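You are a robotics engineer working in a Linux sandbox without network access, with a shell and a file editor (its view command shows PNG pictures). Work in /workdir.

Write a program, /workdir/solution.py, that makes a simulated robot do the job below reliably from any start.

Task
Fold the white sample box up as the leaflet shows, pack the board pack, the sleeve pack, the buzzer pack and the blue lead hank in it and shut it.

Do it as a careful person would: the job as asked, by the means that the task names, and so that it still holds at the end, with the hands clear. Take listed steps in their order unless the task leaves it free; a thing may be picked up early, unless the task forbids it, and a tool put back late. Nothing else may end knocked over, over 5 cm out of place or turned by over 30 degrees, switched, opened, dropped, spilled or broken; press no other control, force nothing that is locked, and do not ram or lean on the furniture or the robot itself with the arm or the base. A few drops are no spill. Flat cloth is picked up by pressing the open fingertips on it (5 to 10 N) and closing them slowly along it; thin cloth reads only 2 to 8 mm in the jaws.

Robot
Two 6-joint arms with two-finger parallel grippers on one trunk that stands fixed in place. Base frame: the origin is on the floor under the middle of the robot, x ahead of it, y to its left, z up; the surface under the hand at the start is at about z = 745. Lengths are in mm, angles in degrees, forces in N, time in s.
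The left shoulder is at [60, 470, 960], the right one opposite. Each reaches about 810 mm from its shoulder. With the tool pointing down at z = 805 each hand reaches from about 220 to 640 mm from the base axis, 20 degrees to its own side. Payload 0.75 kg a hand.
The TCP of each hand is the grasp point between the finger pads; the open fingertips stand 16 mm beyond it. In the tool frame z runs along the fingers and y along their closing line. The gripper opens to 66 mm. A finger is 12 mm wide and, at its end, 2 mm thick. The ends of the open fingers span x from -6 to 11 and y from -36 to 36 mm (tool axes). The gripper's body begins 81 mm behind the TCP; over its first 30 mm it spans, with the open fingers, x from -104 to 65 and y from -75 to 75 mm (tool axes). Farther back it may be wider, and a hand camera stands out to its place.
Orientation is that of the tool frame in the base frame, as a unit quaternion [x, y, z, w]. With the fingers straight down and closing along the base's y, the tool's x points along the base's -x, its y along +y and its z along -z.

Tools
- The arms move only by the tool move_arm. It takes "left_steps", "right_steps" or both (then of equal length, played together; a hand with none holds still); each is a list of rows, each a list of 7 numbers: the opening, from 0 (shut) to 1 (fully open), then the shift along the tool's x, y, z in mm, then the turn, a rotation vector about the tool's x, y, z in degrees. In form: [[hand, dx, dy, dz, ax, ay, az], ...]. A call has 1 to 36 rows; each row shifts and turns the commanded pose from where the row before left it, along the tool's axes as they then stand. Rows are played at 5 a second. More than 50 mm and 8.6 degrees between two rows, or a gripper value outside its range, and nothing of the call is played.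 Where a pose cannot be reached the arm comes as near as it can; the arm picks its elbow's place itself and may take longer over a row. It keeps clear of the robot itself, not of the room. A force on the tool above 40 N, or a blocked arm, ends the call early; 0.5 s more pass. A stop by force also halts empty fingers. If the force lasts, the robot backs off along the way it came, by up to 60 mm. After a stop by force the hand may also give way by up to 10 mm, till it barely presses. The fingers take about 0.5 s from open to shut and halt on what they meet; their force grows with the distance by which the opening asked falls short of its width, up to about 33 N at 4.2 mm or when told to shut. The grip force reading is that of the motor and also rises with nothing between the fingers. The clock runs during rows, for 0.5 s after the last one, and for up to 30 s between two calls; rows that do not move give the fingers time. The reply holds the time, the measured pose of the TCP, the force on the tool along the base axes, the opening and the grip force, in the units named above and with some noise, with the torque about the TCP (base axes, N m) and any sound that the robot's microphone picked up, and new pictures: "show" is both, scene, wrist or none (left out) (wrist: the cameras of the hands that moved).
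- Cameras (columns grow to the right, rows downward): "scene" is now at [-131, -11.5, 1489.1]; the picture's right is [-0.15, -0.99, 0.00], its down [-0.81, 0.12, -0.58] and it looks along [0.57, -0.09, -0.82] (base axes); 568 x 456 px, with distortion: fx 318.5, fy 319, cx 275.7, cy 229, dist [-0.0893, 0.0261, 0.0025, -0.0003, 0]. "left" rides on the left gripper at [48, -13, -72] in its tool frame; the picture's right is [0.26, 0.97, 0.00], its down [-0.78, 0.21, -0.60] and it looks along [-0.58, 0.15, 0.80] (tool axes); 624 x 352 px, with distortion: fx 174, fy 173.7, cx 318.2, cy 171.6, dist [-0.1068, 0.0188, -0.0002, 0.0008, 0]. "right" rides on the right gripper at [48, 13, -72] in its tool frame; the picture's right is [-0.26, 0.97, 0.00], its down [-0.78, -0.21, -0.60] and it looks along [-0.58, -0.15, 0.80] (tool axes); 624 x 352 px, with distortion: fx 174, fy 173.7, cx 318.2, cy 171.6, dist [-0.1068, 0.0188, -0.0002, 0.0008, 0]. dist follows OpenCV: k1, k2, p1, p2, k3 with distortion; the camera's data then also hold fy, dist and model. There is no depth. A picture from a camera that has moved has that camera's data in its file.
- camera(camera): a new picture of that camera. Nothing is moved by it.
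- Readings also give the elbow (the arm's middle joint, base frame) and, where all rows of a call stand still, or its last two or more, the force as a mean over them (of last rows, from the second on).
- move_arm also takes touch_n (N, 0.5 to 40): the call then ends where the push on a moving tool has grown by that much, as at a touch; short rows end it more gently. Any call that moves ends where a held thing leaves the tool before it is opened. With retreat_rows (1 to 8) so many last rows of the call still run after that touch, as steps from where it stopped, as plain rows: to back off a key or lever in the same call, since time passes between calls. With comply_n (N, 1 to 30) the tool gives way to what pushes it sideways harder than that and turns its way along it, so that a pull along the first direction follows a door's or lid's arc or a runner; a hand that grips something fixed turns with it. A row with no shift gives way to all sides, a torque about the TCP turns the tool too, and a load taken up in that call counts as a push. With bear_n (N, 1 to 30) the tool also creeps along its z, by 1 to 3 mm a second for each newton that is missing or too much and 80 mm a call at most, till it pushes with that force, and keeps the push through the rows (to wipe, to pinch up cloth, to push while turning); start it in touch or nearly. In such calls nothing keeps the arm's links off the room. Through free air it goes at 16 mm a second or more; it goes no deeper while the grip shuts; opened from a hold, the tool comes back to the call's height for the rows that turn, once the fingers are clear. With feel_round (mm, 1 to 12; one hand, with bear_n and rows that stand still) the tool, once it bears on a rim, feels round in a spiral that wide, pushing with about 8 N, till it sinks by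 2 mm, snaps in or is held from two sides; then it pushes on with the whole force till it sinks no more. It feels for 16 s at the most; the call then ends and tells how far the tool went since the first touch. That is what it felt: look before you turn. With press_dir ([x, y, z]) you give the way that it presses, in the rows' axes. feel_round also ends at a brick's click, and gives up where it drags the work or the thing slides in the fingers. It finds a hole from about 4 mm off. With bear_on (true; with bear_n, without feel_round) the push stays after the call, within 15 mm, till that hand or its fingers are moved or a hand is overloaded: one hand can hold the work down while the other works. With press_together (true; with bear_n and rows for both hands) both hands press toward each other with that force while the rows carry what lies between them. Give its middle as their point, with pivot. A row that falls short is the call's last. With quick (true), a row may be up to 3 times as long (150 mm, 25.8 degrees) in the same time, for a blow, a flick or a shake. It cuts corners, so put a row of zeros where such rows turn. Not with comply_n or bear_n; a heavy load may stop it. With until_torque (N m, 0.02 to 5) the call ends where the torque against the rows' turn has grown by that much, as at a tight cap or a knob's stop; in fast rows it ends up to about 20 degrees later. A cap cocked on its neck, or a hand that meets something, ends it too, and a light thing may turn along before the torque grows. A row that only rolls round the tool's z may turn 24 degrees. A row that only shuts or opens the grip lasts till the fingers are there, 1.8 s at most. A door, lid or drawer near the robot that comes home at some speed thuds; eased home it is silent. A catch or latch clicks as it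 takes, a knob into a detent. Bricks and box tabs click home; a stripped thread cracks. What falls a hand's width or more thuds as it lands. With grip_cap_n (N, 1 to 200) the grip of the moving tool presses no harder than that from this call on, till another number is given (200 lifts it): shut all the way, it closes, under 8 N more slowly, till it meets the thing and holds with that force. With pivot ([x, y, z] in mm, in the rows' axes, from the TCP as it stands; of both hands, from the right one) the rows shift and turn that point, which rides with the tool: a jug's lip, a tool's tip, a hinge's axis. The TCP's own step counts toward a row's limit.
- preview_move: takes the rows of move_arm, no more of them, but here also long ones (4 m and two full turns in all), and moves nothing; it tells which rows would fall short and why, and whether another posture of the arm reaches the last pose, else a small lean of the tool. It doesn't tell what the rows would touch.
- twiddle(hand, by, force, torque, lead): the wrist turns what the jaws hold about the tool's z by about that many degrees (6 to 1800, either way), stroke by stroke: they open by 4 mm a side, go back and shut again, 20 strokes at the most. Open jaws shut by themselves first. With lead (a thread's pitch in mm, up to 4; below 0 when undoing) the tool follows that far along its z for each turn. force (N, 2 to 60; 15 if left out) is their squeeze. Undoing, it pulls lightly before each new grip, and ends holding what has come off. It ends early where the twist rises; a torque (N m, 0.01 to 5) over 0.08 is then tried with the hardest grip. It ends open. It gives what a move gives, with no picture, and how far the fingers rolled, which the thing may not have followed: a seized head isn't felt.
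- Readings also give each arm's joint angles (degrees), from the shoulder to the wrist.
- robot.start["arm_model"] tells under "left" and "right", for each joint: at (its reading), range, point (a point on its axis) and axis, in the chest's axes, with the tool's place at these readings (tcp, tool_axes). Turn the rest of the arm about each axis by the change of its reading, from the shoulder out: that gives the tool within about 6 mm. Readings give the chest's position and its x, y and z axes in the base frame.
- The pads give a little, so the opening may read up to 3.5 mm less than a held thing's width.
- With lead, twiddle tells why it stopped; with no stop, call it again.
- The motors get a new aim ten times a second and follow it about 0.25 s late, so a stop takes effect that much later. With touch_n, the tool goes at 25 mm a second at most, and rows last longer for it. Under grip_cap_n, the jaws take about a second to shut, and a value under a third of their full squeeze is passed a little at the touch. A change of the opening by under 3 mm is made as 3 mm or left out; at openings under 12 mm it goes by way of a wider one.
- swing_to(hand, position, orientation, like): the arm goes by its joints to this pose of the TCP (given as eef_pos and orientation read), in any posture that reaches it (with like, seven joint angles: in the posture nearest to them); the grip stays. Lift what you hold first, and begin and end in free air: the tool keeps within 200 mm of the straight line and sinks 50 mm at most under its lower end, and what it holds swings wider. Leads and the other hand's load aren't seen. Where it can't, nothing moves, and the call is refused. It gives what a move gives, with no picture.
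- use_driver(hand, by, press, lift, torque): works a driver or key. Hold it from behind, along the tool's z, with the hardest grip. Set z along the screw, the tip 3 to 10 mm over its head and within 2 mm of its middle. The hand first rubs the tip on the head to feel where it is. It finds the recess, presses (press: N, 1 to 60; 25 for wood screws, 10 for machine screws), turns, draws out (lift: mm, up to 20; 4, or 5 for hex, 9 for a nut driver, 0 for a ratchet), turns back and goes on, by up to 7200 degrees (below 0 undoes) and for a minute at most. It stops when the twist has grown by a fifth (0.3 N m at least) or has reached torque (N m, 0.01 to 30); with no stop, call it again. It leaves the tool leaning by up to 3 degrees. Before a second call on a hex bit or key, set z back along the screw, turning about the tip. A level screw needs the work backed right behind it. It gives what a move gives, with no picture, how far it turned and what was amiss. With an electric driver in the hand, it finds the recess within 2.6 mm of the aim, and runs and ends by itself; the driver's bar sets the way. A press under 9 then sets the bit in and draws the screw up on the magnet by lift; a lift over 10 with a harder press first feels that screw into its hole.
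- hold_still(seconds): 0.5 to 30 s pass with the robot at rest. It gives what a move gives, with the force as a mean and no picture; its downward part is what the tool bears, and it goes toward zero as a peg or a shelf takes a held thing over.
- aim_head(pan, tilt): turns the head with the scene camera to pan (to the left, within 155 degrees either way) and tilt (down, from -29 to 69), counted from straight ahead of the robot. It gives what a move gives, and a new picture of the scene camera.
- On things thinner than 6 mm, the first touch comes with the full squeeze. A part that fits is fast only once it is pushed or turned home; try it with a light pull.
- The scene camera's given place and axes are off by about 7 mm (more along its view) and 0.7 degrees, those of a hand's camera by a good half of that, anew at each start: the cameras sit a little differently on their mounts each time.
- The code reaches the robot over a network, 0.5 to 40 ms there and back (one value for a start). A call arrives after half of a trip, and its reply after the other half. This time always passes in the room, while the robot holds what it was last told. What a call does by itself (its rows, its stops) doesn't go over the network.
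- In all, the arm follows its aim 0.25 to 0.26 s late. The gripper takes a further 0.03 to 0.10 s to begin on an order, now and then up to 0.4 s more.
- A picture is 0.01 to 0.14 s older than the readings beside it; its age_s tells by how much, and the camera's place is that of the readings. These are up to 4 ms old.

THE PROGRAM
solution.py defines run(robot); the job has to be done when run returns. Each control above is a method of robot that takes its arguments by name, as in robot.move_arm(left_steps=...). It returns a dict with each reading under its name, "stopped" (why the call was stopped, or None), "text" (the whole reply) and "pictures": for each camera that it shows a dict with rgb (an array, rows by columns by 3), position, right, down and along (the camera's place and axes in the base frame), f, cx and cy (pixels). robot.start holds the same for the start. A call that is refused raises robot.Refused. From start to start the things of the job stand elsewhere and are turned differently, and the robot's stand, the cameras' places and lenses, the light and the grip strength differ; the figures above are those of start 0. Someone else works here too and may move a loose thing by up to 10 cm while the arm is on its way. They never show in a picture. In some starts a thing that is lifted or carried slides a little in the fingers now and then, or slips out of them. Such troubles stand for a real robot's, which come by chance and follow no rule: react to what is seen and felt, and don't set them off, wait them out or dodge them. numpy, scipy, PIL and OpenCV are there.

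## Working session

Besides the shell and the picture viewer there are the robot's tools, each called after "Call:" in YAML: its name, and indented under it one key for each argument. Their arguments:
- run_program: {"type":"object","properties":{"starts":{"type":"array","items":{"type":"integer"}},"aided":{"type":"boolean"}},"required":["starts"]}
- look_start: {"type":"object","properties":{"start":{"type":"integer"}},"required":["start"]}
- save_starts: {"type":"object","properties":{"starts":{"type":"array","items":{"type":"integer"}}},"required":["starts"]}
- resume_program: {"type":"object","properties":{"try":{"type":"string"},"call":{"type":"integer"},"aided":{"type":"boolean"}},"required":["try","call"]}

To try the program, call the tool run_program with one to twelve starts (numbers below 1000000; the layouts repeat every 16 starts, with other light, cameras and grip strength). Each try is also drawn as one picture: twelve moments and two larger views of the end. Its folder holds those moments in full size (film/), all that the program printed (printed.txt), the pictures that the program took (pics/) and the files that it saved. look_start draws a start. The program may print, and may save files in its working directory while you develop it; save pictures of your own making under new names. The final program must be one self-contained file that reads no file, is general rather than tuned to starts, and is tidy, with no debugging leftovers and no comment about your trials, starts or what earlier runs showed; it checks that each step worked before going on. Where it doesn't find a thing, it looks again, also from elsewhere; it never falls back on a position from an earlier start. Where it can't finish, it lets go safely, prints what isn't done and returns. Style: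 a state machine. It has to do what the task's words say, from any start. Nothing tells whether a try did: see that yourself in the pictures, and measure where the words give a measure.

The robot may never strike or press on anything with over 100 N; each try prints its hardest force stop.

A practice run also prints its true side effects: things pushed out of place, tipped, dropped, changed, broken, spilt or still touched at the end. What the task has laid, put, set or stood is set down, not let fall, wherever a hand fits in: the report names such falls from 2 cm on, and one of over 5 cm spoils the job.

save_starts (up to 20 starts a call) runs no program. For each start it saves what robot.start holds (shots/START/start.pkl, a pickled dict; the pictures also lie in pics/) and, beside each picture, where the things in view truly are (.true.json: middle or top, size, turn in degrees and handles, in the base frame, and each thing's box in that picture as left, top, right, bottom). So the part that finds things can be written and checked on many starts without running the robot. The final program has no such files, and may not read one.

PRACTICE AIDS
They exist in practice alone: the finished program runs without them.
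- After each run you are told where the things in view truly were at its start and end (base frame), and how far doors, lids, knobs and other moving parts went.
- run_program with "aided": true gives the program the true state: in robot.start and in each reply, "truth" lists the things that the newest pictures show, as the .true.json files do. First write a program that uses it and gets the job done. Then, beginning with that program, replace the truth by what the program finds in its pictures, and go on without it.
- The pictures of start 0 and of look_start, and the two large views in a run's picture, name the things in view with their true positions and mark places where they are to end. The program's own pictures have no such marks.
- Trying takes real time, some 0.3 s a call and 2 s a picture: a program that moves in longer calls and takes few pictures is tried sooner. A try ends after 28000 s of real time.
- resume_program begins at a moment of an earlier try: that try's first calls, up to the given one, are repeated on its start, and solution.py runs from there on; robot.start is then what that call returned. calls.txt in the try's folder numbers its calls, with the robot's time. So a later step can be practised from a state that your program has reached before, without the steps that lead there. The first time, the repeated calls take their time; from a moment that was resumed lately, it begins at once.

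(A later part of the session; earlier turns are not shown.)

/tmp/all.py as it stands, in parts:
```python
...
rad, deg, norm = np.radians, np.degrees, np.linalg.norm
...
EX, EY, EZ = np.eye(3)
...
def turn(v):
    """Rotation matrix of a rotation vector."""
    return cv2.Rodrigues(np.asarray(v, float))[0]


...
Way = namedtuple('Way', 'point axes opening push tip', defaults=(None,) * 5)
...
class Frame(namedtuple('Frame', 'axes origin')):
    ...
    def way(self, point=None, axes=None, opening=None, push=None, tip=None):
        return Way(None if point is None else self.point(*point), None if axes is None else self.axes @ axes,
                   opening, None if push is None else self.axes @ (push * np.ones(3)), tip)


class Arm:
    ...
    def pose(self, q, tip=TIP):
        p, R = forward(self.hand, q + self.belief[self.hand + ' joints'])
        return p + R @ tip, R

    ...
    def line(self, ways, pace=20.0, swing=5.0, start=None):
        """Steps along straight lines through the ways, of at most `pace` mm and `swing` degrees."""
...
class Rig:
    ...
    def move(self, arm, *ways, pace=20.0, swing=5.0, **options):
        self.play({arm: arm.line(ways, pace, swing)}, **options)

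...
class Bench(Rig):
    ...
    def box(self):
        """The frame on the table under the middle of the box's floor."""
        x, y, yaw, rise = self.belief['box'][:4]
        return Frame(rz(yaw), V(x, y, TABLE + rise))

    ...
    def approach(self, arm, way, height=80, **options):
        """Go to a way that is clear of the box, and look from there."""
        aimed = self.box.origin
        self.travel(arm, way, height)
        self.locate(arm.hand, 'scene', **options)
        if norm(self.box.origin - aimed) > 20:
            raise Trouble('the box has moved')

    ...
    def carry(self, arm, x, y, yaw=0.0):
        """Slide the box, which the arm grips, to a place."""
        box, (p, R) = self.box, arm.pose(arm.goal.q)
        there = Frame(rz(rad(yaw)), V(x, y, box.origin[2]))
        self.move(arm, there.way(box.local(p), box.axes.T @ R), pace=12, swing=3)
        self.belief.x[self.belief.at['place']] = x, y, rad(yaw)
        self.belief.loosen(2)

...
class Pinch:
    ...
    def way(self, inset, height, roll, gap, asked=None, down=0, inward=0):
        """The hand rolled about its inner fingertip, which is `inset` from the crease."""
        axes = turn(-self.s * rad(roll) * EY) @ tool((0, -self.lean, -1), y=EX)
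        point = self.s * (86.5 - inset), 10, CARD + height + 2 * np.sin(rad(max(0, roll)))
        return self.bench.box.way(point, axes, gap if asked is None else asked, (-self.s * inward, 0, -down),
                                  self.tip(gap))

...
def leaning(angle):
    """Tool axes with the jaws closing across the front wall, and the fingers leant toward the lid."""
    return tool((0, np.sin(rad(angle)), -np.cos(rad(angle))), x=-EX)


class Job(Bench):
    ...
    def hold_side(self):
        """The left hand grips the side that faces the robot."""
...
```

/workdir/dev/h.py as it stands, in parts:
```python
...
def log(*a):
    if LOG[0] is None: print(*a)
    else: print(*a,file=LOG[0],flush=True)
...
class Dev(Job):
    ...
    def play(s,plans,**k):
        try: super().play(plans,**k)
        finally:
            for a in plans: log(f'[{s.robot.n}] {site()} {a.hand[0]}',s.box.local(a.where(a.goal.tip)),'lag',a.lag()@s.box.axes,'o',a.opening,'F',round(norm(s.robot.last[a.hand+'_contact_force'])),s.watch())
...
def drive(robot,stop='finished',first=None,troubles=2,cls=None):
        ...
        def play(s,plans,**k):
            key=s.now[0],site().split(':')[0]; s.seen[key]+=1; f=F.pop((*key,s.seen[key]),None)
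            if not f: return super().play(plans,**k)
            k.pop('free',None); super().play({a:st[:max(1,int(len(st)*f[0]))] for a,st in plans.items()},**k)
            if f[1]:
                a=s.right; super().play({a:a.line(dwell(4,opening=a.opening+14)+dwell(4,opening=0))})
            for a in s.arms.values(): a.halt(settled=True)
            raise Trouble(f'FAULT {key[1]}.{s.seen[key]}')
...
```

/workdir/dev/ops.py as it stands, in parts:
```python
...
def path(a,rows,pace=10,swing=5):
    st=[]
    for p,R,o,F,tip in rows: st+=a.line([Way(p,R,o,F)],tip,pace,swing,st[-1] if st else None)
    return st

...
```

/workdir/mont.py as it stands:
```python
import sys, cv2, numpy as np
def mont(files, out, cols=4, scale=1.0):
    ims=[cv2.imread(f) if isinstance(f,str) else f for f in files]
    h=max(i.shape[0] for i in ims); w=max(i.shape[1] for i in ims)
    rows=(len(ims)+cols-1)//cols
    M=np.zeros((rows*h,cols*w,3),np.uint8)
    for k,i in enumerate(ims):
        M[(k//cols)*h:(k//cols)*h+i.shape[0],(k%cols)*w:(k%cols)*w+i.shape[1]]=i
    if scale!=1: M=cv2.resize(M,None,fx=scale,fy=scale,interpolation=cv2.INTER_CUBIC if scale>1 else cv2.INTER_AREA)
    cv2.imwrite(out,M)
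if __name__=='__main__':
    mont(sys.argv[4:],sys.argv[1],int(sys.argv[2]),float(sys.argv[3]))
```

Call:
resume_program:
  try: "097_start710014"
  call: 168
  aided: true

```text
start 710014: the program ran to its end; ended at 456 s after 3 calls; force stops 0; side effects: kit box left side is still touched; kit box inner is still touched; picture: runs/100_start710014/film.png
truly, at the start (base frame, mm): white sample box middle [408.0, 213.0, 746.0], turned 19.0 degrees; board pack middle [346.0, -65.0, 755.0], turned 40.0 degrees; white sample box inside top [407.0, 214.0, 748.0], turned 19.0 degrees; sleeve pack middle [315.0, -219.0, 754.0], turned 60.0 degrees; buzzer pack middle [470.0, -30.0, 754.0], turned -132.0 degrees; blue lead hank middle [409.0, -230.0, 755.0], turned -105.0 degrees; white sample box left front ear middle [336.0, 77.0, 746.0], turned to -0.0 degrees (shut 90.0, open 0.0); white sample box left side middle [301.0, 176.0, 746.0], turned to -0.0 degrees (shut 90.0, open 0.0); white sample box front wall middle [441.0, 113.0, 746.0], turned to -0.0 degrees (shut 90.0, open 0.0); white sample box wall top middle [451.0, 86.0, 746.0], turned to -0.0 degrees (shut 90.0, open 0.0); white sample box inner wall middle [460.0, 59.0, 746.0], turned to -0.0 degrees (shut 90.0, open 0.0); white sample box left back ear middle [268.0, 275.0, 746.0], turned to 0.0 degrees (shut 90.0, open 0.0); white sample box back wall middle [374.0, 312.0, 746.0], turned to -0.0 degrees (shut 90.0, open 0.0); white sample box right front ear middle [548.0, 149.0, 746.0], turned to -0.0 degrees (shut 90.0, open 0.0); white sample box right side middle [514.0, 249.0, 746.0], turned to -0.0 degrees (shut 90.0, open 0.0); white sample box left lid wing middle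 [244.0, 376.0, 746.0], turned to 0.0 degrees (shut 90.0, open 0.0)
truly, at the end (base frame, mm): white sample box middle [381.0, 142.0, 746.0], turned 5.0 degrees; board pack middle [342.0, -309.0, 755.0], turned 1.0 degrees; white sample box inside top [380.0, 143.0, 748.0], turned 5.0 degrees; sleeve pack middle [315.0, -219.0, 754.0], turned 60.0 degrees; buzzer pack middle [430.0, -329.0, 754.0], turned -178.0 degrees; blue lead hank middle [409.0, -230.0, 755.0], turned -105.0 degrees; white sample box inner wall middle [394.0, -10.0, 775.0], turned to 15.0 degrees (shut 90.0, open 0.0); white sample box left side middle [295.0, 134.0, 772.0], turned to 91.3 degrees (shut 90.0, open 0.0); white sample box left back ear middle [316.0, 214.0, 771.0], turned to 86.1 degrees (shut 90.0, open 0.0); white sample box wall top middle [392.0, 9.0, 754.0], turned to 28.2 degrees (shut 90.0, open 0.0); white sample box front wall middle [390.0, 37.0, 749.0], turned to 6.5 degrees (shut 90.0, open 0.0); white sample box left front ear middle [331.0, 58.0, 771.0], turned to 84.1 degrees (shut 90.0, open 0.0); white sample box back wall middle [371.0, 246.0, 746.0], turned to 0.0 degrees (shut 90.0, open 0.0); white sample box right front ear middle [444.0, 70.0, 772.0], turned to 88.3 degrees (shut 90.0, open 0.0); white sample box right back ear middle [432.0, 224.0, 772.0], turned to 86.6 degrees (shut 90.0, open 0.0); white sample box left lid wing middle [261.0, 339.0, 747.0], turned to 0.3 degrees (shut 90.0, open 0.0)
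truly, parts that move: white sample box left front ear turns from 90 (shut) to 0 (open) degrees: -0 at the start, -0 to 84.1 on the way, 84.1 at the end; white sample box left side turns from 90 (shut) to 0 (open) degrees: -0 at the start, -0 to 91.3 on the way, 91.3 at the end; white sample box front wall turns from 90 (shut) to 0 (open) degrees: -0 at the start, -0.2 to 6.7 on the way, 6.5 at the end; white sample box wall top turns from 90 (shut) to 0 (open) degrees: -0 at the start, -0.1 to 28.2 on the way, 28.2 at the end; white sample box inner wall turns from 90 (shut) to 0 (open) degrees: -0 at the start, -0 to 15 on the way, 15 at the end; white sample box left back ear turns from 90 (shut) to 0 (open) degrees: 0 at the start, 0 to 86.1 on the way, 86.1 at the end; white sample box back wall turns from 90 (shut) to 0 (open) degrees: -0 at the start, -0 to 0.1 on the way, 0 at the end; white sample box right front ear turns from 90 (shut) to 0 (open) degrees: -0 at the start, -0 to 88.3 on the way, 88.3 at the end
inner wall 15.0 [392, 7, 756]; left side 91.3 [294, 134, 746]; left back ear 86.1 [288, 209, 773]; wall top 28.2 [392, 12, 752]; front wall 6.5 [387, 63, 746]; left front ear 84.1 [302, 59, 773]; back wall 0.0 [374, 220, 746]; right front ear 88.3 [474, 74, 773]; right back ear 86.6 [460, 225, 773]; left lid wing 0.3 [281, 338, 746]
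[398.3, -40.9, 792.7] [-10.9, -17.4, 7.3] [297.4, 176.5, 789.2] [-11.8, 19.9, 13.7]
```

```bash
cd /workdir && cat src/c_motion.py && grep -h "== front" runs/091_start41201/log.txt runs/089_start215/log.txt runs/091_start97208/log.txt && grep "front:" runs/091_start41201/log.txt runs/089_start215/log.txt runs/091_start97208/log.txt -h | tr -s ' ' | cut -c1-150
cat > solution.py <<'E'
import sys; sys.path.insert(0,'/workdir/dev')
from h import *
WATCH[:]=['left side','front','top','inner']
def run(robot): drive(robot,stop='roll',troubles=3)
E
```

```text
# ---------------------------------------------------------------- moving the soft arms

TCP, TIP, JAW = V(0, 0, 0), V(0, 0, 16), 66.0
SAG = rad([0, .114, .101, .124, .327, 0])           # per N m of weight
PLAY = rad([.156, .467, .183, .136, .203, .167])    # by which friction holds a joint back
PLAY_LOADED = rad([0, .08, .069, .175, .021, 0])    # more of it, per N m of load
STIFFNESS = V(70, 265, 227, 78, 37, 10)             # N m / rad

# A way puts the point `tip` of the tool at `point`; what it leaves out stays as it was.
Way = namedtuple('Way', 'point axes opening push tip', defaults=(None,) * 5)
Step = namedtuple('Step', 'q opening push tip')


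def dwell(rows, **change):
    return [Way(**change)] + [Way()] * (rows - 1)


class Frame(namedtuple('Frame', 'axes origin')):
    """A frame in which ways are laid out."""

    def point(self, *local):
        return self.origin + self.axes @ V(*local)

    def local(self, point):
        return (point - self.origin) @ self.axes

    def way(self, point=None, axes=None, opening=None, push=None, tip=None):
        return Way(None if point is None else self.point(*point), None if axes is None else self.axes @ axes,
                   opening, None if push is None else self.axes @ (push * np.ones(3)), tip)


class Arm:
    """An arm's state, and the rows that take it along a way in spite of its sag and friction."""

    def __init__(self, hand, belief, reply):
        self.hand, self.belief = hand, belief
        self.read(reply)
        self.goal = Step(self.q, JAW, np.zeros(3), TIP)
        self.lean, self.command, self.doubt = np.zeros(6), self.aim(self.goal, 0), 1.0

    def read(self, reply):
        self.q = read_joints(reply, self.hand)
        self.opening = reply[self.hand + '_opening']

    def pose(self, q, tip=TIP):
        p, R = forward(self.hand, q + self.belief[self.hand + ' joints'])
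        return p + R @ tip, R

    def where(self, tip=TIP):
        return self.pose(self.q, tip)[0]

    def lag(self):
        """From where the working point is to where it should be."""
        return self.pose(self.goal.q, self.goal.tip)[0] - self.where(self.goal.tip)

    def solve(self, point, axes, tip=TIP, near=None):
        """The joint readings that put `tip` at a point, or None."""
        error = self.belief[self.hand + ' joints']
        q = inverse(self.hand, point - axes @ tip, axes, near)
        return None if q is None or (q - error < LOW).any() or (q - error > HIGH).any() else q - error

    def reaches(self, point, axes, tip=TIP):
        q = self.solve(point, axes, tip)
        return q is not None and q[2] > rad(28) and q[1] < rad(66) and np.abs(q[3:]).max() < rad(165)

    def eased(self, point, axes, tip=TIP):
        """The axes, leant away from the shoulder as little as brings the point within easy reach."""
        across = unit(np.cross(point - shoulder(self.hand), EZ))
        for lean in rad(np.arange(0, 80, 3)):
            if self.reaches(point, turn(across * lean) @ axes, tip):
                return turn(across * lean) @ axes
        raise Trouble(f'the {self.hand} arm does not reach {np.round(point)}')

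    def withdrawn(self, distance):
        """The way back along the fingers, leant if the arm would not reach otherwise."""
        p, R = self.pose(self.goal.q)
        point = p - distance * R[:, 2]
        return Way(point, self.eased(point, R) if self.solve(point, R, TIP, self.goal.q) is None else R)

    def give(self, step):
        """How far the joints yield under a step's push."""
        p, R, points, axes = chain(self.hand, step.q)
        return np.cross(axes, p + R @ step.tip - points) @ step.push * 1e-3 / STIFFNESS

    def aim(self, step, lean):
        """The pose to command so that the arm comes to rest at a step, pushing as it says."""
        _, R, points, axes = chain(self.hand, step.q)
        weight = np.zeros(6)
        for mass, centre, n in ((1.0, (points[0] + points[2]) / 2, 2), (0.9, (points[2] + points[3]) / 2, 4),
                                (0.9, points[3] + R[:, 2] * 90, 6)):
            weight[:n] += 9.81e-3 * mass * (np.cross(centre - points[:n], -EZ) * axes[:n]).sum(1)
        give = self.give(step)
        friction = PLAY + PLAY_LOADED * np.abs(weight - give * STIFFNESS)
        return forward(self.hand, step.q - SAG * weight + friction * lean + give)

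    def rows(self, steps):
        rows = []
        for step in steps:
            self.lean = np.clip(self.lean + (step.q - self.goal.q + 0.4 * self.give(step)) / rad(0.06), -1, 1)
            self.goal = step
            (p0, R0), (p1, R1) = self.command, self.aim(step, self.lean)
            shift, twist = R0.T @ (p1 - p0), rotvec(R0.T @ R1)
            k = min(1, 49.5 / (norm(shift) + 1e-9), rad(8.5) / (norm(twist) + 1e-9))
            rows.append(np.r_[np.clip(step.opening / JAW, 0, 1), k * shift, deg(k * twist)].tolist())
            self.command = p0 + R0 @ shift * k, R0 @ turn(twist * k)
        return rows

    def learn(self, gain):
        """At rest in free air: infer from where the arm is what command it is following."""
        (p0, R0), (p1, R1) = self.command, self.aim(self.goal._replace(q=self.q), self.lean)
        self.command = p0 + gain * (p1 - p0), R0 @ turn(gain * rotvec(R0.T @ R1))

    def halt(self, settled):
        """A move has ended early. Unless the arm has settled since, its command is the pose that it reads."""
        self.goal, self.doubt = self.goal._replace(q=self.q, push=np.zeros(3)), 1.0
        self.command = self.aim(self.goal, self.lean) if settled else forward(self.hand, self.q)

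    def line(self, ways, pace=20.0, swing=5.0, start=None):
        """Steps along straight lines through the ways, of at most `pace` mm and `swing` degrees."""
        last, steps = start or self.goal, []
        for way in ways:
            tip = way.tip if way.tip is not None else last.tip if way.point is None else TIP
            p, R = self.pose(last.q, tip)
            point = p if way.point is None else way.point
            twist = np.zeros(3) if way.axes is None else rotvec(R.T @ way.axes)
            opening = last.opening if way.opening is None else way.opening
            push, before = last.push if way.push is None else way.push * np.ones(3), last.push
            n = int(max(1, np.ceil(norm(point - p) / pace - 0.01), np.ceil(deg(norm(twist)) / swing - 0.01)))
            for k in np.arange(1, n + 1) / n:
                q = last.q if way.point is None else self.solve(p + (point - p) * k, R @ turn(twist * k), tip, last.q)
                if q is None or np.abs(q - last.q).max() > rad(40):
                    raise Trouble(f'the {self.hand} arm does not reach {np.round(point)}')
                last = Step(q, opening, before + (push - before) * k, tip)
                steps.append(last)
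        return steps

    def follows(self, ways):
        """Whether the arm can go through the ways once it is at the first."""
        q = self.solve(ways[0].point, ways[0].axes)
        with contextlib.suppress(Trouble):
            return q is not None and bool(self.line(ways, start=self.goal._replace(q=q)))
        return False

    def swing(self, q, opening, last, floor):
        """Steps straight through joint space, raised wherever the fingertips would pass under `floor`."""
        poses = [self.pose(last.q + (q - last.q) * k) for k in np.linspace(0, 1, 13)]
        need = [max(norm(b[0] - a[0]) / 36, deg(norm(rotvec(a[1].T @ b[1]))) / 7.2) for a, b in zip(poses, poses[1:])]
        n = int(max(1, np.ceil(12 * max(need)), np.ceil(np.abs(q - last.q).max() / rad(10))))
        floor, steps = min(floor, poses[0][0][2], poses[-1][0][2]), []
        for k in np.arange(1, n + 1) / n:
            between = last.q + (q - last.q) * k
            p, R = self.pose(between)
            raised = self.solve(p + EZ * max(0, floor - p[2]), R, TIP, between)
            steps.append(Step(between if raised is None else raised, opening, np.zeros(3), TIP))
        return steps

    def route(self, way, height):
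        """Steps up to a height over the table, across, and down to a way."""
        tip, steps = TIP if way.tip is None else way.tip, []
        p, R = self.pose(self.goal.q)
        if p[2] < TABLE + height - 5:
            up = V(*p[:2], TABLE + height)
            steps = self.line([Way(up, self.eased(up, R), push=0)])
        last, top = ([self.goal] + steps)[-1], V(*way.point[:2], max(way.point[2], TABLE + height))
        q = self.solve(top, self.eased(top, way.axes, tip), tip)
        steps += self.swing(q, last.opening if way.opening is None else way.opening, last, TABLE + height)
        return steps + self.line([way], start=steps[-1])


class Rig:
    """Both arms and the cameras."""

    def __init__(self, robot):
        self.robot, self.belief = robot, Belief()
        self.arms = {hand: Arm(hand, self.belief, robot.start) for hand in SIDE}
        self.left, self.right = self.arms.values()
        self.heard = ''

    def call(self, control, **arguments):
        try:
            reply = getattr(self.robot, control)(**arguments)
        except self.robot.Refused as refusal:
            raise Trouble(f'{control} was refused: {refusal}') from None
        self.heard += str(reply.get('heard') or '')
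        return reply

    def take(self, reply):
        for arm in self.arms.values():
            arm.read(reply)
        return reply

    def play(self, plans, free=False, **options):
        """Play steps, given for one arm or both; `free` says that they end touching nothing."""
        n = max(map(len, plans.values()))
        plans = {arm: [steps[(i * len(steps) - 1) // n] for i in range(1, n + 1)] for arm, steps in plans.items()}
        for i in range(0, n, 36):
            rows = {arm.hand + '_steps': arm.rows(steps[i:i + 36]) for arm, steps in plans.items()}
            reply = self.take(self.call('move_arm', **rows, **options))
            stopped, short = reply['stopped'], [reply[key] for key in reply if 'out of reach' in key]
            if stopped or short:
                for arm in self.arms.values() if stopped else plans:
                    arm.halt(settled=not stopped or (arm in plans and 'force' in stopped))
                raise Trouble(f'a move ended early: {stopped or short[0]}')
        for arm in plans if free else ():
            arm.learn(arm.doubt)
            arm.doubt = max(0.3, arm.doubt / (1 + arm.doubt))

    def move(self, arm, *ways, pace=20.0, swing=5.0, **options):
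        self.play({arm: arm.line(ways, pace, swing)}, **options)

    def travel(self, arm, way, height=80, **options):
        self.play({arm: arm.route(way, height)}, free=True, **options)

    def park(self, *arms, height=110):
        """Take arms out of the head camera's view of the table."""
        self.play({arm: arm.route(Way(V(290, 430 * SIDE[arm.hand], 960), DOWN, JAW), height) for arm in arms},
                  free=True, grip_cap_n=200)

    def wait(self, seconds):
        self.take(self.call('hold_still', seconds=seconds))

    def look(self, name, aim=None):
        """A new picture; with `aim`, the head is first turned to that pan and tilt."""
        reply = self.call('camera', camera=name) if aim is None else self.call('aim_head', pan=aim[0], tilt=aim[1])
        return View(name, reply['pictures'][name], self.arms[name].q if name in self.arms else None)
== front: call 186 t=484
== front: call 149 t=414
== front: call 172 t=453
== front: call 164 t=441
== front: call 186 t=484
[193] front:1454 r [ -11. -215. 61.] lag [ 1. -0. -1.] o 0.0 F 5 ls=90 rs=90
[194] front:1454 SEE right (106, 22) [380.7 128.7 1.7] err [ 0.1 -5.5 -1. ] rs=90/90 ls=88/90 lfe=87/83
[195] front:1456 r [ -9.7 -203. 13. ] lag [-0.3 1. 1. ] o 0.0 F 11 ls=90 rs?=90
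[196] front:1457 l [-89. 33.8 54.7] lag [ 0.8 -1.7 1.3] o 1.8 F 15 ls=87 rs?=90 bw=1
[197] front:1458 r [ -10.6 -180.9 9. ] lag [ 0.6 -1.1 1. ] o 0.0 F 12 ls=87 rs?=90 bw=1
[198] front:1459 r [ 0. -154.8 28.1] lag [-5. 4.8 1.9] o 0.0 F 20 ls=90 rs?=90 fw=16 top=15
[198] front:1459 l [-86.6 35.2 28.2] lag [-1.6 -3.2 -2.2] o 1.8 F 21 ls=90 rs?=90 fw=16 top=15
[199] front:1463 r [ 10.3 -214.8 94.3] lag [-0.3 -0.2 0.7] o 0.0 F 15 ls=90 rs=89 fw=30 top=19
[200] front:1465 SEE right (125, 14) [382.8 129.5 3.1] err [ 0.8 -5.7 -0.6] fw=38/30 top=45/19 in=60/1 rs=90/89 ls=88/90
[245] hold_front:1320 r [ -1.2 -75.4 80.8] lag [ 1.2 -0.3 0.7] o 39.6 F 20 ls=90 rs=90 fw=90 top=80 lw?=1
[246] hold_front:1320 SEE right (57, 1) [379.1 25.1 1.3] err [-1.7 -1.7 -0.3] fw=90/90 top=79/80 rs=89/90 rfe=88/90 ls=89/90
[247] hold_front:1321 r [ -0. -76. 22.] lag [ 0. 0.3 -0.5] o 39.6 F 5 ls=90 rs=90 fw=90 top=80 lw?=1
[248] hold_front:1322 r [ 0. -77. 20.3] lag [-0. 1.3 1.2] o 8.3 F 10 ls=90 rs=90 fw=90 top=81 lw?=1
== front: call 149 t=414
[156] front:1447 r [ -9.5 -214.9 60.8] lag [-0.5 -0.1 -0.8] o 0.0 F 6 ls=90 rs?=90
[157] front:1447 SEE right (153, 2) [379.9 128. 0. ] err [-3.2 5.4 0.6] rs=90/90 ls=88/90 lfe=87/84
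[158] front:1449 r [ -10. -203.2 13. ] lag [-0. 1.2 1. ] o 0.0 F 14 ls=90 rs?=90
[159] front:1450 l [-87.7 29.5 55.8] lag [-0.7 0.6 0.2] o 1.8 F 15 ls=88 rs?=90
[160] front:1451 r [ -7. -185.5 8. ] lag [-3. 3.5 2. ] o 0.0 F 16 ls=88 rs?=90
[161] front:1452 r [ 6.9 -174.8 19.7] lag [0. 0. 0.] o 0.0 F 7 ls=91 rs=90 fw=6 top=9
[161] front:1452 l [-83.7 32.3 43. ] lag [0. 0. 0.] o 2.2 F 3 ls=91 rs=90 fw=6 top=9
== front: call 172 t=453
[179] front:1447 r [ -13.5 -217.5 58.9] lag [3.5 2.5 1.1] o 0.0 F 6 ls=90 rs?=90 top=2
[180] front:1447 SEE right (161, 1) [378.2 128.9 0.7] err [-3.7 4.3 0.6] fw=1/0 top=3/2 in=4/4 rs=89/90 ls=89/90 lfe=87/84
[181] front:1449 r [ -10.6 -201.4 13.9] lag [ 0.6 -0.6 0.1] o 0.0 F 14 ls=90 rs?=90 top=2
[182] front:1450 l [-87.1 30.4 55.1] lag [ 0.8 -0.2 0.9] o 1.8 F 15 ls=86 rs?=90 top=2 bw=1
[183] front:1451 r [ -10.1 -182.8 9.6] lag [0.1 0.8 0.4] o 0.0 F 15 ls=86 rs?=90 top=2 bw=1
[184] front:1452 r [ -2.3 -154.3 27.9] lag [-2.7 4.3 2.1] o 0.0 F 18 ls=90 rs?=90 fw=23 top=12
[184] front:1452 l [-86.1 32.7 25.1] lag [-0.2 -2.4 0.9] o 2.2 F 14 ls=90 rs?=90 fw=23 top=12
[185] front:1456 r [ 10.9 -215.7 93.8] lag [-0.9 0.7 1.2] o 0.0 F 16 ls=90 rs?=90 fw=34 top=3
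[186] front:1458 SEE right (186, 2) [378.1 127.9 0.7] err [-4. 2.9 0.7] fw=37/34 top=2/3 in=2/5 rs=89/90 ls=89/90
[215] hold_front:1313 r [ 0.6 -75.3 83.2] lag [-0.6 -0.4 -1.7] o 40.0 F 7 ls=90 rs=90 fw=90 top=79
[216] hold_front:1313 SEE right (91, 0) [376.1 23.3 -0.1] err [-4.5 2.7 0.3] fw=90/90 top=79/79 rs=89/90 ls=90/90 lbe=87/86
[217] hold_front:1314 r [ 0.8 -75.3 23.1] lag [-0.8 -0.4 -1.6] o 40.0 F 7 ls=90 rs=90 fw=90 top=79
[218] hold_front:1315 r [ 0.5 -75.5 22.6] lag [-0.5 -0.2 -1.1] o 8.3 F 9 ls=90 rs=90 fw=90 top=79
== front: call 164 t=441
[171] front:1454 r [ -9.3 -215.3 62.2] lag [-0.7 0.3 -2.2] o 0.0 F 6 ls=90 rs?=90
[172] front:1454 SEE right (161, 12) [376.6 130.8 0.8] err [-2.1 -0.5 0.5] rs=91/90 ls=88/90 lfe=87/85
[173] front:1456 r [ -11.2 -201.6 12.4] lag [ 1.2 -0.4 1.6] o 0.0 F 14 ls=90 rs?=90
[174] front:1457 l [-83.8 28.9 55.5] lag [-0.9 -0.5 0.6] o 1.9 F 13 ls=86 rs?=90 bw=1
[175] front:1458 r [ -11.4 -182.4 8.6] lag [1.4 0.4 1.4] o 0.0 F 15 ls=86 rs?=90 bw=1
[176] front:1459 r [ -1.7 -154.7 27.3] lag [-3.3 4.7 2.7] o 0.0 F 21 ls=90 rs?=90 fw=21 top=12
[176] front:1459 l [-84.7 31.9 25.1] lag [ 0.1 -3.6 0.9] o 2.2 F 19 ls=90 rs?=90 fw=21 top=12
[177] front:1463 r [ 9.1 -215.3 92.8] lag [0.9 0.3 2.2] o 0.0 F 17 ls=90 rs?=90 fw=33 top=1
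[178] front:1465 SEE right (194, 2) [376.6 128.9 1. ] err [-3.3 -4.1 0.3] fw=35/33 top=0/1 in=0/1 rs=91/90 ls=88/90
[199] hold_front:1320 r [ -0.4 -76.2 80.9] lag [0.4 0.5 0.6] o 39.7 F 23 ls=90 rs=90 fw=90 top=79
[200] hold_front:1320 SEE right (92, 20) [379.7 24.8 -0.8] err [-0.7 -0.4 0.3] fw=90/90 top=79/79 rs=91/90 ls=89/90
[201] hold_front:1321 r [ -0.3 -75. 23.3] lag [ 0.3 -0.7 -1.8] o 39.7 F 6 ls=90 rs=90 fw=90 top=79
[202] hold_front:1322 r [ -0.3 -74.8 21.4] lag [ 0.3 -0.9 0.1] o 8.6 F 10 ls=90 rs=90 fw=90 top=80
```

Call:
run_program:
  starts: [710014]
  aided: true

```text
start 710014: the program ran to its end; ended at 470 s after 177 calls; force stops 0; side effects: kit box left side is still touched; picture: runs/101_start710014/film.png
truly, at the start (base frame, mm): white sample box middle [408.0, 213.0, 746.0], turned 19.0 degrees; board pack middle [346.0, -65.0, 755.0], turned 40.0 degrees; white sample box inside top [407.0, 214.0, 748.0], turned 19.0 degrees; sleeve pack middle [315.0, -219.0, 754.0], turned 60.0 degrees; buzzer pack middle [470.0, -30.0, 754.0], turned -132.0 degrees; blue lead hank middle [409.0, -230.0, 755.0], turned -105.0 degrees; white sample box left front ear middle [336.0, 77.0, 746.0], turned to -0.0 degrees (shut 90.0, open 0.0); white sample box left side middle [301.0, 176.0, 746.0], turned to -0.0 degrees (shut 90.0, open 0.0); white sample box front wall middle [441.0, 113.0, 746.0], turned to -0.0 degrees (shut 90.0, open 0.0); white sample box wall top middle [451.0, 86.0, 746.0], turned to -0.0 degrees (shut 90.0, open 0.0); white sample box inner wall middle [460.0, 59.0, 746.0], turned to -0.0 degrees (shut 90.0, open 0.0); white sample box left back ear middle [268.0, 275.0, 746.0], turned to 0.0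 degrees (shut 90.0, open 0.0); white sample box back wall middle [374.0, 312.0, 746.0], turned to -0.0 degrees (shut 90.0, open 0.0); white sample box right front ear middle [548.0, 149.0, 746.0], turned to -0.0 degrees (shut 90.0, open 0.0); white sample box right side middle [514.0, 249.0, 746.0], turned to -0.0 degrees (shut 90.0, open 0.0); white sample box left lid wing middle [244.0, 376.0, 746.0], turned to 0.0 degrees (shut 90.0, open 0.0)
truly, at the end (base frame, mm): white sample box middle [379.0, 130.0, 747.0], turned 0.0 degrees; board pack middle [345.0, -311.0, 755.0], turned 1.0 degrees; white sample box inside top [379.0, 132.0, 748.0], turned 0.0 degrees; sleeve pack middle [315.0, -219.0, 754.0], turned 60.0 degrees; buzzer pack middle [437.0, -320.0, 754.0], turned -180.0 degrees; blue lead hank middle [409.0, -230.0, 755.0], turned -105.0 degrees; white sample box left side middle [293.0, 129.0, 773.0], turned to 89.7 degrees (shut 90.0, open 0.0); white sample box left back ear middle [321.0, 207.0, 773.0], turned to 86.2 degrees (shut 90.0, open 0.0); white sample box inner wall middle [381.0, -16.0, 797.0], turned to 1.4 degrees (shut 90.0, open 0.0); white sample box back wall middle [379.0, 235.0, 747.0], turned to -0.0 degrees (shut 90.0, open 0.0); white sample box left front ear middle [323.0, 51.0, 773.0], turned to 85.5 degrees (shut 90.0, open 0.0); white sample box wall top middle [381.0, 7.0, 779.0], turned to 1.4 degrees (shut 90.0, open 0.0); white sample box right back ear middle [437.0, 208.0, 772.0], turned to 86.5 degrees (shut 90.0, open 0.0); white sample box front wall middle [380.0, 30.0, 762.0], turned to 35.9 degrees (shut 90.0, open 0.0); white sample box right front ear middle [438.0, 54.0, 772.0], turned to 88.5 degrees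 (shut 90.0, open 0.0); white sample box left lid wing middle [276.0, 337.0, 747.0], turned to 0.2 degrees (shut 90.0, open 0.0)
truly, parts that move: white sample box left front ear turns from 90 (shut) to 0 (open) degrees: -0 at the start, -46.9 to 141.4 on the way, 85.5 at the end; white sample box left side turns from 90 (shut) to 0 (open) degrees: -0 at the start, -0 to 153 on the way, 89.7 at the end; white sample box front wall turns from 90 (shut) to 0 (open) degrees: -0 at the start, -3.7 to 35.9 on the way, 35.9 at the end; white sample box wall top turns from 90 (shut) to 0 (open) degrees: -0 at the start, -0.2 to 11.2 on the way, 1.4 at the end; white sample box inner wall turns from 90 (shut) to 0 (open) degrees: -0 at the start, -0 to 10.1 on the way, 1.4 at the end; white sample box left back ear turns from 90 (shut) to 0 (open) degrees: 0 at the start, -47.3 to 144.9 on the way, 86.2 at the end; white sample box back wall turns from 90 (shut) to 0 (open) degrees: -0 at the start, -0.8 to 0.8 on the way, -0 at the end; white sample box right front ear turns from 90 (shut) to 0 (open) degrees: -0 at the start, -48.8 to 148.3 on the way, 88.5 at the end
ended at roll t 470 calls 177 real 237
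```

```bash
cd /workdir && grep "==" runs/101_start710014/log.txt | tail -3; grep " front:" runs/101_start710014/log.txt | tr -s ' ' | cut -c1-150
cat > dev/stub_front.py <<'E'
import sys; sys.path.insert(0,'/workdir/dev')
from h import *
WATCH[:]=['front','top','inner']
VAR={'old':(30,(-182,10),[(-170,18),(-150,30)],[]),
     'arc30':(30,(-180,9),[(-176,19),(-169,30)],[(-160,40)]),
     'arc45':(45,(-172,9),[(-169,14),(-166,20)],[(-158,33)])}
class B(Dev):
    def front(s):
        left,right=s.left,s.right
        s.hold_side(); s.carry(left,s.work_x,130)
        for name,dy in [('arc45',-7),('arc45',0),('arc45',7),('arc30',-7),('arc30',0),('arc30',7),('old',0),('old',5)]:
            h,b,mid,up=VAR[name]; log('##',name,dy)
            s.approach(right,s.box.way((-10,-215,60),leaning(40),0))
            box,(p,R)=s.box,left.pose(left.goal.q); W=lambda yz:box.way((-10,yz[0]+dy,yz[1]))
            s.move(right,box.way((-10,-206,14)),Way(),free=True)
            s.move(left,Way(p+h*EZ,turn(box.axes[:,0]*rad(-5))@R),pace=8)
            s.move(right,W(b),pace=8)
            s.play({right:right.line([W(m) for m in mid],pace=2.5),left:left.line([Way(p,R)],pace=4)})
            if up: s.move(right,*map(W,up),pace=6)
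            s.move(right,box.way((-10,-215,40)),box.way((-10,-215,60)),pace=10)
        return 'roll'
def run(robot):
    drive(robot,stop='roll',troubles=0,cls=B)
E
cp dev/stub_front.py solution.py
```

```text
== ears: call 128 t=306
== front: call 162 t=440
== roll: call 177 t=470
== front: call 162 t=440
[169] front:1460 r [ -9.3 -213.4 60.9] lag [-0.7 -1.6 -0.9] o 0.0 F 5 ls=90
[170] front:1460 SEE right (116, 5) [381.5 128.9 0.1] err [ 2.7 -1.1 0.1] ls=88/90 lfe=87/84
[171] front:1462 r [ -9.6 -203.1 13.9] lag [-0.4 1.1 0.1] o 0.0 F 14 ls=90
[172] front:1463 l [-89. 29.5 57.4] lag [-1. -0.2 -1.4] o 1.8 F 14 ls=86
[173] front:1464 r [ -10.5 -182.3 9.7] lag [0.5 0.3 0.3] o 0.0 F 15 ls=86
[174] front:1465 r [ -1.6 -154.4 27.2] lag [-3.4 4.4 2.8] o 0.0 F 20 ls=90 fw=24 top=11 in=10
[174] front:1465 l [-89.2 31.9 26.8] lag [-0.8 -2.6 -0.8] o 2.0 F 17 ls=90 fw=24 top=11 in=10
[175] front:1469 r [ 11. -214. 95.4] lag [-1. -1. -0.4] o 0.0 F 16 ls=90 fw=36 top=1 in=1
[176] front:1471 SEE right (165, 3) [381.7 126.7 0.3] err [ 2.3 -3.3 -0.2] fw=37/36 top=0/1 in=1/1 ls=89/90
```

Call:
resume_program:
  try: "101_start710014"
  call: 162
  aided: true

```text
start 710014: the program ran to its end; ended at 552 s after 73 calls; force stops 0; side effects: kit box left side is still touched; picture: runs/102_start710014/film.png
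truly, at the start (base frame, mm): white sample box middle [408.0, 213.0, 746.0], turned 19.0 degrees; board pack middle [346.0, -65.0, 755.0], turned 40.0 degrees; white sample box inside top [407.0, 214.0, 748.0], turned 19.0 degrees; sleeve pack middle [315.0, -219.0, 754.0], turned 60.0 degrees; buzzer pack middle [470.0, -30.0, 754.0], turned -132.0 degrees; blue lead hank middle [409.0, -230.0, 755.0], turned -105.0 degrees; white sample box left front ear middle [336.0, 77.0, 746.0], turned to -0.0 degrees (shut 90.0, open 0.0); white sample box left side middle [301.0, 176.0, 746.0], turned to -0.0 degrees (shut 90.0, open 0.0); white sample box front wall middle [441.0, 113.0, 746.0], turned to -0.0 degrees (shut 90.0, open 0.0); white sample box wall top middle [451.0, 86.0, 746.0], turned to -0.0 degrees (shut 90.0, open 0.0); white sample box inner wall middle [460.0, 59.0, 746.0], turned to -0.0 degrees (shut 90.0, open 0.0); white sample box left back ear middle [268.0, 275.0, 746.0], turned to 0.0 degrees (shut 90.0, open 0.0); white sample box back wall middle [374.0, 312.0, 746.0], turned to -0.0 degrees (shut 90.0, open 0.0); white sample box right front ear middle [548.0, 149.0, 746.0], turned to -0.0 degrees (shut 90.0, open 0.0); white sample box right side middle [514.0, 249.0, 746.0], turned to -0.0 degrees (shut 90.0, open 0.0); white sample box left lid wing middle [244.0, 376.0, 746.0], turned to 0.0 degrees (shut 90.0, open 0.0)
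truly, at the end (base frame, mm): white sample box middle [380.0, 130.0, 747.0], turned 1.0 degrees; board pack middle [345.0, -311.0, 755.0], turned 1.0 degrees; white sample box inside top [380.0, 132.0, 749.0], turned 1.0 degrees; sleeve pack middle [315.0, -219.0, 754.0], turned 60.0 degrees; buzzer pack middle [437.0, -320.0, 754.0], turned -180.0 degrees; blue lead hank middle [409.0, -230.0, 755.0], turned -105.0 degrees; white sample box left side middle [294.0, 128.0, 773.0], turned to 89.7 degrees (shut 90.0, open 0.0); white sample box left back ear middle [321.0, 206.0, 773.0], turned to 86.2 degrees (shut 90.0, open 0.0); white sample box inner wall middle [383.0, -28.0, 772.0], turned to 1.4 degrees (shut 90.0, open 0.0); white sample box wall top middle [382.0, -1.0, 763.0], turned to 1.3 degrees (shut 90.0, open 0.0); white sample box back wall middle [378.0, 235.0, 747.0], turned to -0.4 degrees (shut 90.0, open 0.0); white sample box left front ear middle [324.0, 50.0, 773.0], turned to 84.2 degrees (shut 90.0, open 0.0); white sample box front wall middle [382.0, 26.0, 754.0], turned to 16.7 degrees (shut 90.0, open 0.0); white sample box right back ear middle [437.0, 208.0, 773.0], turned to 86.4 degrees (shut 90.0, open 0.0); white sample box right front ear middle [439.0, 54.0, 772.0], turned to 88.3 degrees (shut 90.0, open 0.0); white sample box left lid wing middle [275.0, 336.0, 748.0], turned to 0.2 degrees (shut 90.0, open 0.0)
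truly, parts that move: white sample box left front ear turns from 90 (shut) to 0 (open) degrees: -0 at the start, -46.9 to 141.4 on the way, 84.2 at the end; white sample box left side turns from 90 (shut) to 0 (open) degrees: -0 at the start, -0 to 153 on the way, 89.7 at the end; white sample box front wall turns from 90 (shut) to 0 (open) degrees: -0 at the start, -3.7 to 39.9 on the way, 16.7 at the end; white sample box wall top turns from 90 (shut) to 0 (open) degrees: -0 at the start, -0.2 to 9.3 on the way, 1.3 at the end; white sample box inner wall turns from 90 (shut) to 0 (open) degrees: -0 at the start, -0 to 8.2 on the way, 1.4 at the end; white sample box left back ear turns from 90 (shut) to 0 (open) degrees: 0 at the start, -47.3 to 144.9 on the way, 86.2 at the end; white sample box back wall turns from 90 (shut) to 0 (open) degrees: -0 at the start, -0.8 to 1.7 on the way, -0.4 at the end; white sample box right front ear turns from 90 (shut) to 0 (open) degrees: -0 at the start, -48.8 to 148.3 on the way, 88.3 at the end
ended at roll t 552 calls 235 real 77
```

```bash
cd /workdir && grep -v "peek\|hold_side\|carry" $(ls -d runs/*/ | tail -1)log.txt | tr -s ' ' | cut -c1-130
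```

```text
## arc45 -7
[169] step:1805 r [ -9.4 -213.4 60.6] lag [-0.6 -1.6 -0.6] o 0.0 F 5 
[170] step:1805 SEE right (121, 13) [380.9 130.7 0.4] err [ 3.1 -0.4 -0.3] 
[171] step:1805 r [ -9.3 -207.6 14.4] lag [-0.7 1.6 -0.4] o 0.0 F 15 
[172] step:1805 l [-88.8 28.1 72. ] lag [-0.5 -0.1 -1. ] o 1.8 F 15 
[173] step:1805 r [ -10.8 -178.5 7.9] lag [ 0.8 -0.5 1.1] o 0.0 F 15 
[174] step:1805 r [ -10.6 -174.1 17.6] lag [0.6 1.1 2.4] o 0.0 F 10 fw=14 top=8 in=7
[174] step:1805 l [-88.8 29.1 26.3] lag [-0.5 -1.2 -0.4] o 1.8 F 13 fw=14 top=8 in=7
[175] step:1805 r [ -8.3 -168.1 29.4] lag [-1.7 3.1 3.6] o 0.0 F 10 fw=20 top=9 in=8
[176] step:1805 r [ -9. -214.8 60.5] lag [-1. -0.2 -0.5] o 0.0 F 14 fw=4 in=1
## arc45 0
[177] step:1805 r [ -10.1 -215.4 61.7] lag [ 0.1 0.4 -1.7] o 0.0 F 6 fw=4 in=1
[178] step:1805 SEE right (107, 16) [382.7 129. 1. ] err [ 2.3 -2. -0.1] fw=0/4
[179] step:1805 r [ -9.3 -205.8 12.7] lag [-0.7 -0.2 1.3] o 0.0 F 14 fw=4 in=1
[180] step:1805 l [-88.9 30.3 70.7] lag [-1.8 0.3 0.3] o 1.8 F 14 fw=4 in=1
[181] step:1805 r [ -8.8 -173.6 8.7] lag [-1.2 1.6 0.3] o 0.0 F 16 fw=4 in=1
[182] step:1805 r [ -9.5 -168. 16.8] lag [-0.5 2. 3.2] o 0.0 F 10 fw=18 top=7 in=6
[182] step:1805 l [-89.9 31.7 26. ] lag [-0.8 -1.1 -0. ] o 1.8 F 12 fw=18 top=7 in=6
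[183] step:1805 r [ -8.2 -161. 30.1] lag [-1.8 3. 2.9] o 0.0 F 11 fw=25 top=9 in=7
[184] step:1805 r [ -9.2 -214.5 59.6] lag [-0.8 -0.5 0.4] o 0.0 F 11 fw=7 top=1 in=1
## arc45 7
[185] step:1805 r [ -10.5 -214.2 60.7] lag [ 0.5 -0.8 -0.7] o 0.0 F 5 fw=7 top=1 in=1
[186] step:1805 SEE right (90, 26) [382.2 127.5 1. ] err [ 2.6 -2.6 0.1] fw=0/7
[187] step:1805 r [ -10.8 -204.8 12.5] lag [ 0.8 -1.2 1.5] o 0.0 F 14 fw=7 top=1 in=1
[188] step:1805 l [-88.6 32.8 72. ] lag [-1.6 -0.7 -1.1] o 1.8 F 14 fw=7 top=1 in=1
[189] step:1805 r [ -9.7 -165.6 8.6] lag [-0.3 0.6 0.4] o 0.0 F 15 fw=7 top=1 in=1
[190] step:1805 r [ -10.1 -160.6 17. ] lag [0.1 1.6 3. ] o 0.0 F 10 fw=23 top=7 in=6
[190] step:1805 l [-88.7 32.9 26.9] lag [-1.4 -0.9 -0.9] o 1.8 F 12 fw=23 top=7 in=6
[191] step:1805 r [ -9.2 -153.3 28.7] lag [-0.8 2.3 4.3] o 0.0 F 10 fw=29 top=8 in=7
[192] step:1805 r [ -8.1 -212.7 61.4] lag [-1.9 -2.3 -1.4] o 0.0 F 15 fw=10 top=1 in=1
## arc30 -7
[193] step:1805 r [ -10. -213.9 61.4] lag [ 0. -1.1 -1.4] o 0.0 F 6 fw=10 top=1 in=1
[194] step:1805 SEE right ('FAIL', [(107, 16), (90, 26), (93, 41), (98, 43)]) [382.2 127.5 1. ] err [ 1.9 -3.4 -0.1] fw=0/10
[195] step:1805 SEE scene (218, 16) [381.9 129.4 0.7] err [ 1.6 -1.5 -0.5] fw=0/10
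[196] step:1805 r [ -10.7 -204.7 13.4] lag [ 0.7 -1.3 0.6] o 0.0 F 13 fw=10 top=1 in=1
[197] step:1805 l [-88.3 30.3 56.7] lag [-1.8 -0.6 -0.7] o 1.8 F 14 fw=10 top=1 in=1
[198] step:1805 r [ -10.8 -188.1 8.5] lag [0.8 1.1 0.5] o 0.0 F 15 fw=10 top=1 in=1
[199] step:1805 r [ -9.7 -177.9 28.4] lag [-0.3 1.9 1.6] o 0.0 F 9 fw=18 top=3 in=2
[199] step:1805 l [-89.9 30.2 26.1] lag [-0.2 -0.5 -0.1] o 1.8 F 13 fw=18 top=3 in=2
[200] step:1805 r [ -5.2 -171.5 39. ] lag [-4.8 4.5 1. ] o 0.0 F 10 fw=22 top=6 in=5
[201] step:1805 r [ -8.8 -214.8 61.8] lag [-1.2 -0.2 -1.8] o 0.0 F 14 fw=9 top=1 in=1
## arc30 0
[202] step:1805 r [ -9.4 -215.6 62.4] lag [-0.6 0.6 -2.4] o 0.0 F 4 fw=9 top=1 in=1
[203] step:1805 SEE right ('FAIL', [(98, 43), (218, 16), (100, 33), (105, 35)]) [381.9 129.4 0.7] err [ 1.6 -1.5 -0.5] fw=0/9 lfe=
[204] step:1805 SEE scene (231, 16) [381.7 129.4 1. ] err [ 1.3 -1.5 -0.2] fw=0/9 lbe=87/86 lfe=87/84
[205] step:1805 r [ -11.3 -206.3 14.6] lag [ 1.3 0.3 -0.6] o 0.0 F 14 fw=9 top=1 in=1
[206] step:1805 l [-86.8 29. 54.9] lag [-2.9 1.1 1.1] o 1.8 F 15 fw=9 top=1 in=1
[207] step:1805 r [ -11. -181. 7.5] lag [1. 1. 1.5] o 0.0 F 14 fw=9 top=1 in=1
[208] step:1805 r [ -9.6 -170.9 26.4] lag [-0.4 1.9 3.6] o 0.0 F 10 fw=21 top=4 in=3
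[208] step:1805 l [-88.3 31.2 26.7] lag [-1.4 -1.1 -0.7] o 1.8 F 13 fw=21 top=4 in=3
[209] step:1805 r [ -7.1 -163.3 37.7] lag [-2.9 3.3 2.3] o 0.0 F 10 fw=26 top=7 in=6
[210] step:1805 r [ -7.8 -214.6 60.7] lag [-2.2 -0.4 -0.7] o 0.0 F 15 fw=10 top=1 in=1
## arc30 7
[211] step:1805 r [ -9.3 -214.2 57.7] lag [-0.7 -0.8 2.3] o 0.0 F 5 fw=10 top=1 in=1
[212] step:1805 SEE right (81, 16) [382.4 144.8 0.1] err [ 1.8 13.7 -0.9] fw=0/10 rbe=87/86 lbe=87/86 lfe=87/84
[213] step:1805 r [ -9.9 -205.5 12.3] lag [-0.1 -0.5 1.7] o 0.0 F 14 fw=10 top=1 in=1
[214] step:1805 l [-87.9 13.3 56.4] lag [-3. 0.1 -0.4] o 1.8 F 14 fw=10 top=1 in=1
[215] step:1805 r [ -2.7 -180.8 9.1] lag [-7.3 7.8 -0.1] o 0.0 F 22 fw=12 top=1 in=1
[216] step:1805 r [ -9.2 -164.6 26. ] lag [-0.8 2.6 4. ] o 0.0 F 11 fw=33 top=8 in=7
[216] step:1805 l [-89.7 14.2 27.1] lag [-1.2 -0.8 -1.2] o 1.8 F 12 fw=33 top=8 in=7
[217] step:1805 r [ -8.9 -156.2 37.3] lag [-1.1 3.2 2.7] o 0.0 F 10 fw=40 top=8 in=7
[218] step:1805 r [ -9.2 -216.2 60.8] lag [-0.8 1.2 -0.8] o 0.0 F 11 fw=16 top=1 in=1
## old 0
[219] step:1805 r [ -7.4 -214.8 62.7] lag [-2.6 -0.2 -2.7] o 0.0 F 6 fw=16 top=1 in=1
[220] step:1805 SEE right ('FAIL', [(91, 35), (81, 16), (53, 27), (96, 42)]) [382.4 144.8 0.1] err [ 3. 13.8 -1.1] fw=0/16 rbe=87/
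[221] step:1805 SEE scene (227, 30) [382.1 132.5 0.8] err [ 2.5 1.6 -0.3] fw=0/16 rbe=87/86 rfe=87/88 lbe=87/86 lfe=87/84
[222] step:1805 r [ -10.6 -205.7 14.6] lag [ 0.6 -0.3 -0.6] o 0.0 F 13 fw=16 top=1 in=1
[223] step:1805 l [-88.8 27. 56.6] lag [-1.4 -0.2 -0.6] o 1.8 F 15 fw=16 top=1 in=1
[224] step:1805 r [ -9.6 -182.8 9.8] lag [-0.4 0.8 0.2] o 0.0 F 14 fw=16 top=1 in=1
[225] step:1805 r [ -8.9 -153.8 30. ] lag [-1.1 3.8 -0. ] o 0.0 F 14 fw=36 top=6 in=5
[225] step:1805 l [-89.2 27.2 26.4] lag [-1.1 -0.4 -0.4] o 1.8 F 13 fw=36 top=6 in=5
[226] step:1805 r [ -9.4 -216.5 60.7] lag [-0.6 1.5 -0.7] o 0.0 F 14 fw=16 top=1 in=1
## old 5
[227] step:1805 r [ -11. -217.4 60.9] lag [ 1. 2.4 -0.9] o 0.0 F 5 fw=16 top=1 in=1
[228] step:1805 SEE right ('FAIL', [(96, 42), (227, 30), (102, 49), (101, 45)]) [382.1 132.5 0.8] err [ 1.8 1.6 -0.3] fw=0/16 rbe=
[229] step:1805 SEE scene (205, 32) [382.3 130.1 0.9] err [ 1.9 -0.8 -0.3] fw=0/16 rbe=87/86 rfe=87/88 lbe=87/86 lfe=87/84
[230] step:1805 r [ -11. -207.2 13.5] lag [1. 1.2 0.5] o 0.0 F 14 fw=16 top=1 in=1
[231] step:1805 l [-88.8 29.2 56.2] lag [-1.5 0.1 -0.2] o 1.8 F 14 fw=16 top=1 in=1
[232] step:1805 r [ -10. -178.8 9.5] lag [0. 1.8 0.5] o 0.0 F 15 fw=16 top=1 in=1
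[233] step:1805 r [ -8.2 -146.1 31.4] lag [-1.8 1.1 -1.4] o 0.0 F 17 fw=39 top=6 in=6
[233] step:1805 l [-89.2 28.8 26.9] lag [-1.2 0.4 -1. ] o 1.8 F 12 fw=39 top=6 in=6
[234] step:1805 r [ -9. -214.7 61.1] lag [-1. -0.3 -1.1] o 0.0 F 14 fw=17 top=1 in=1
== roll: call 235 t=552
```

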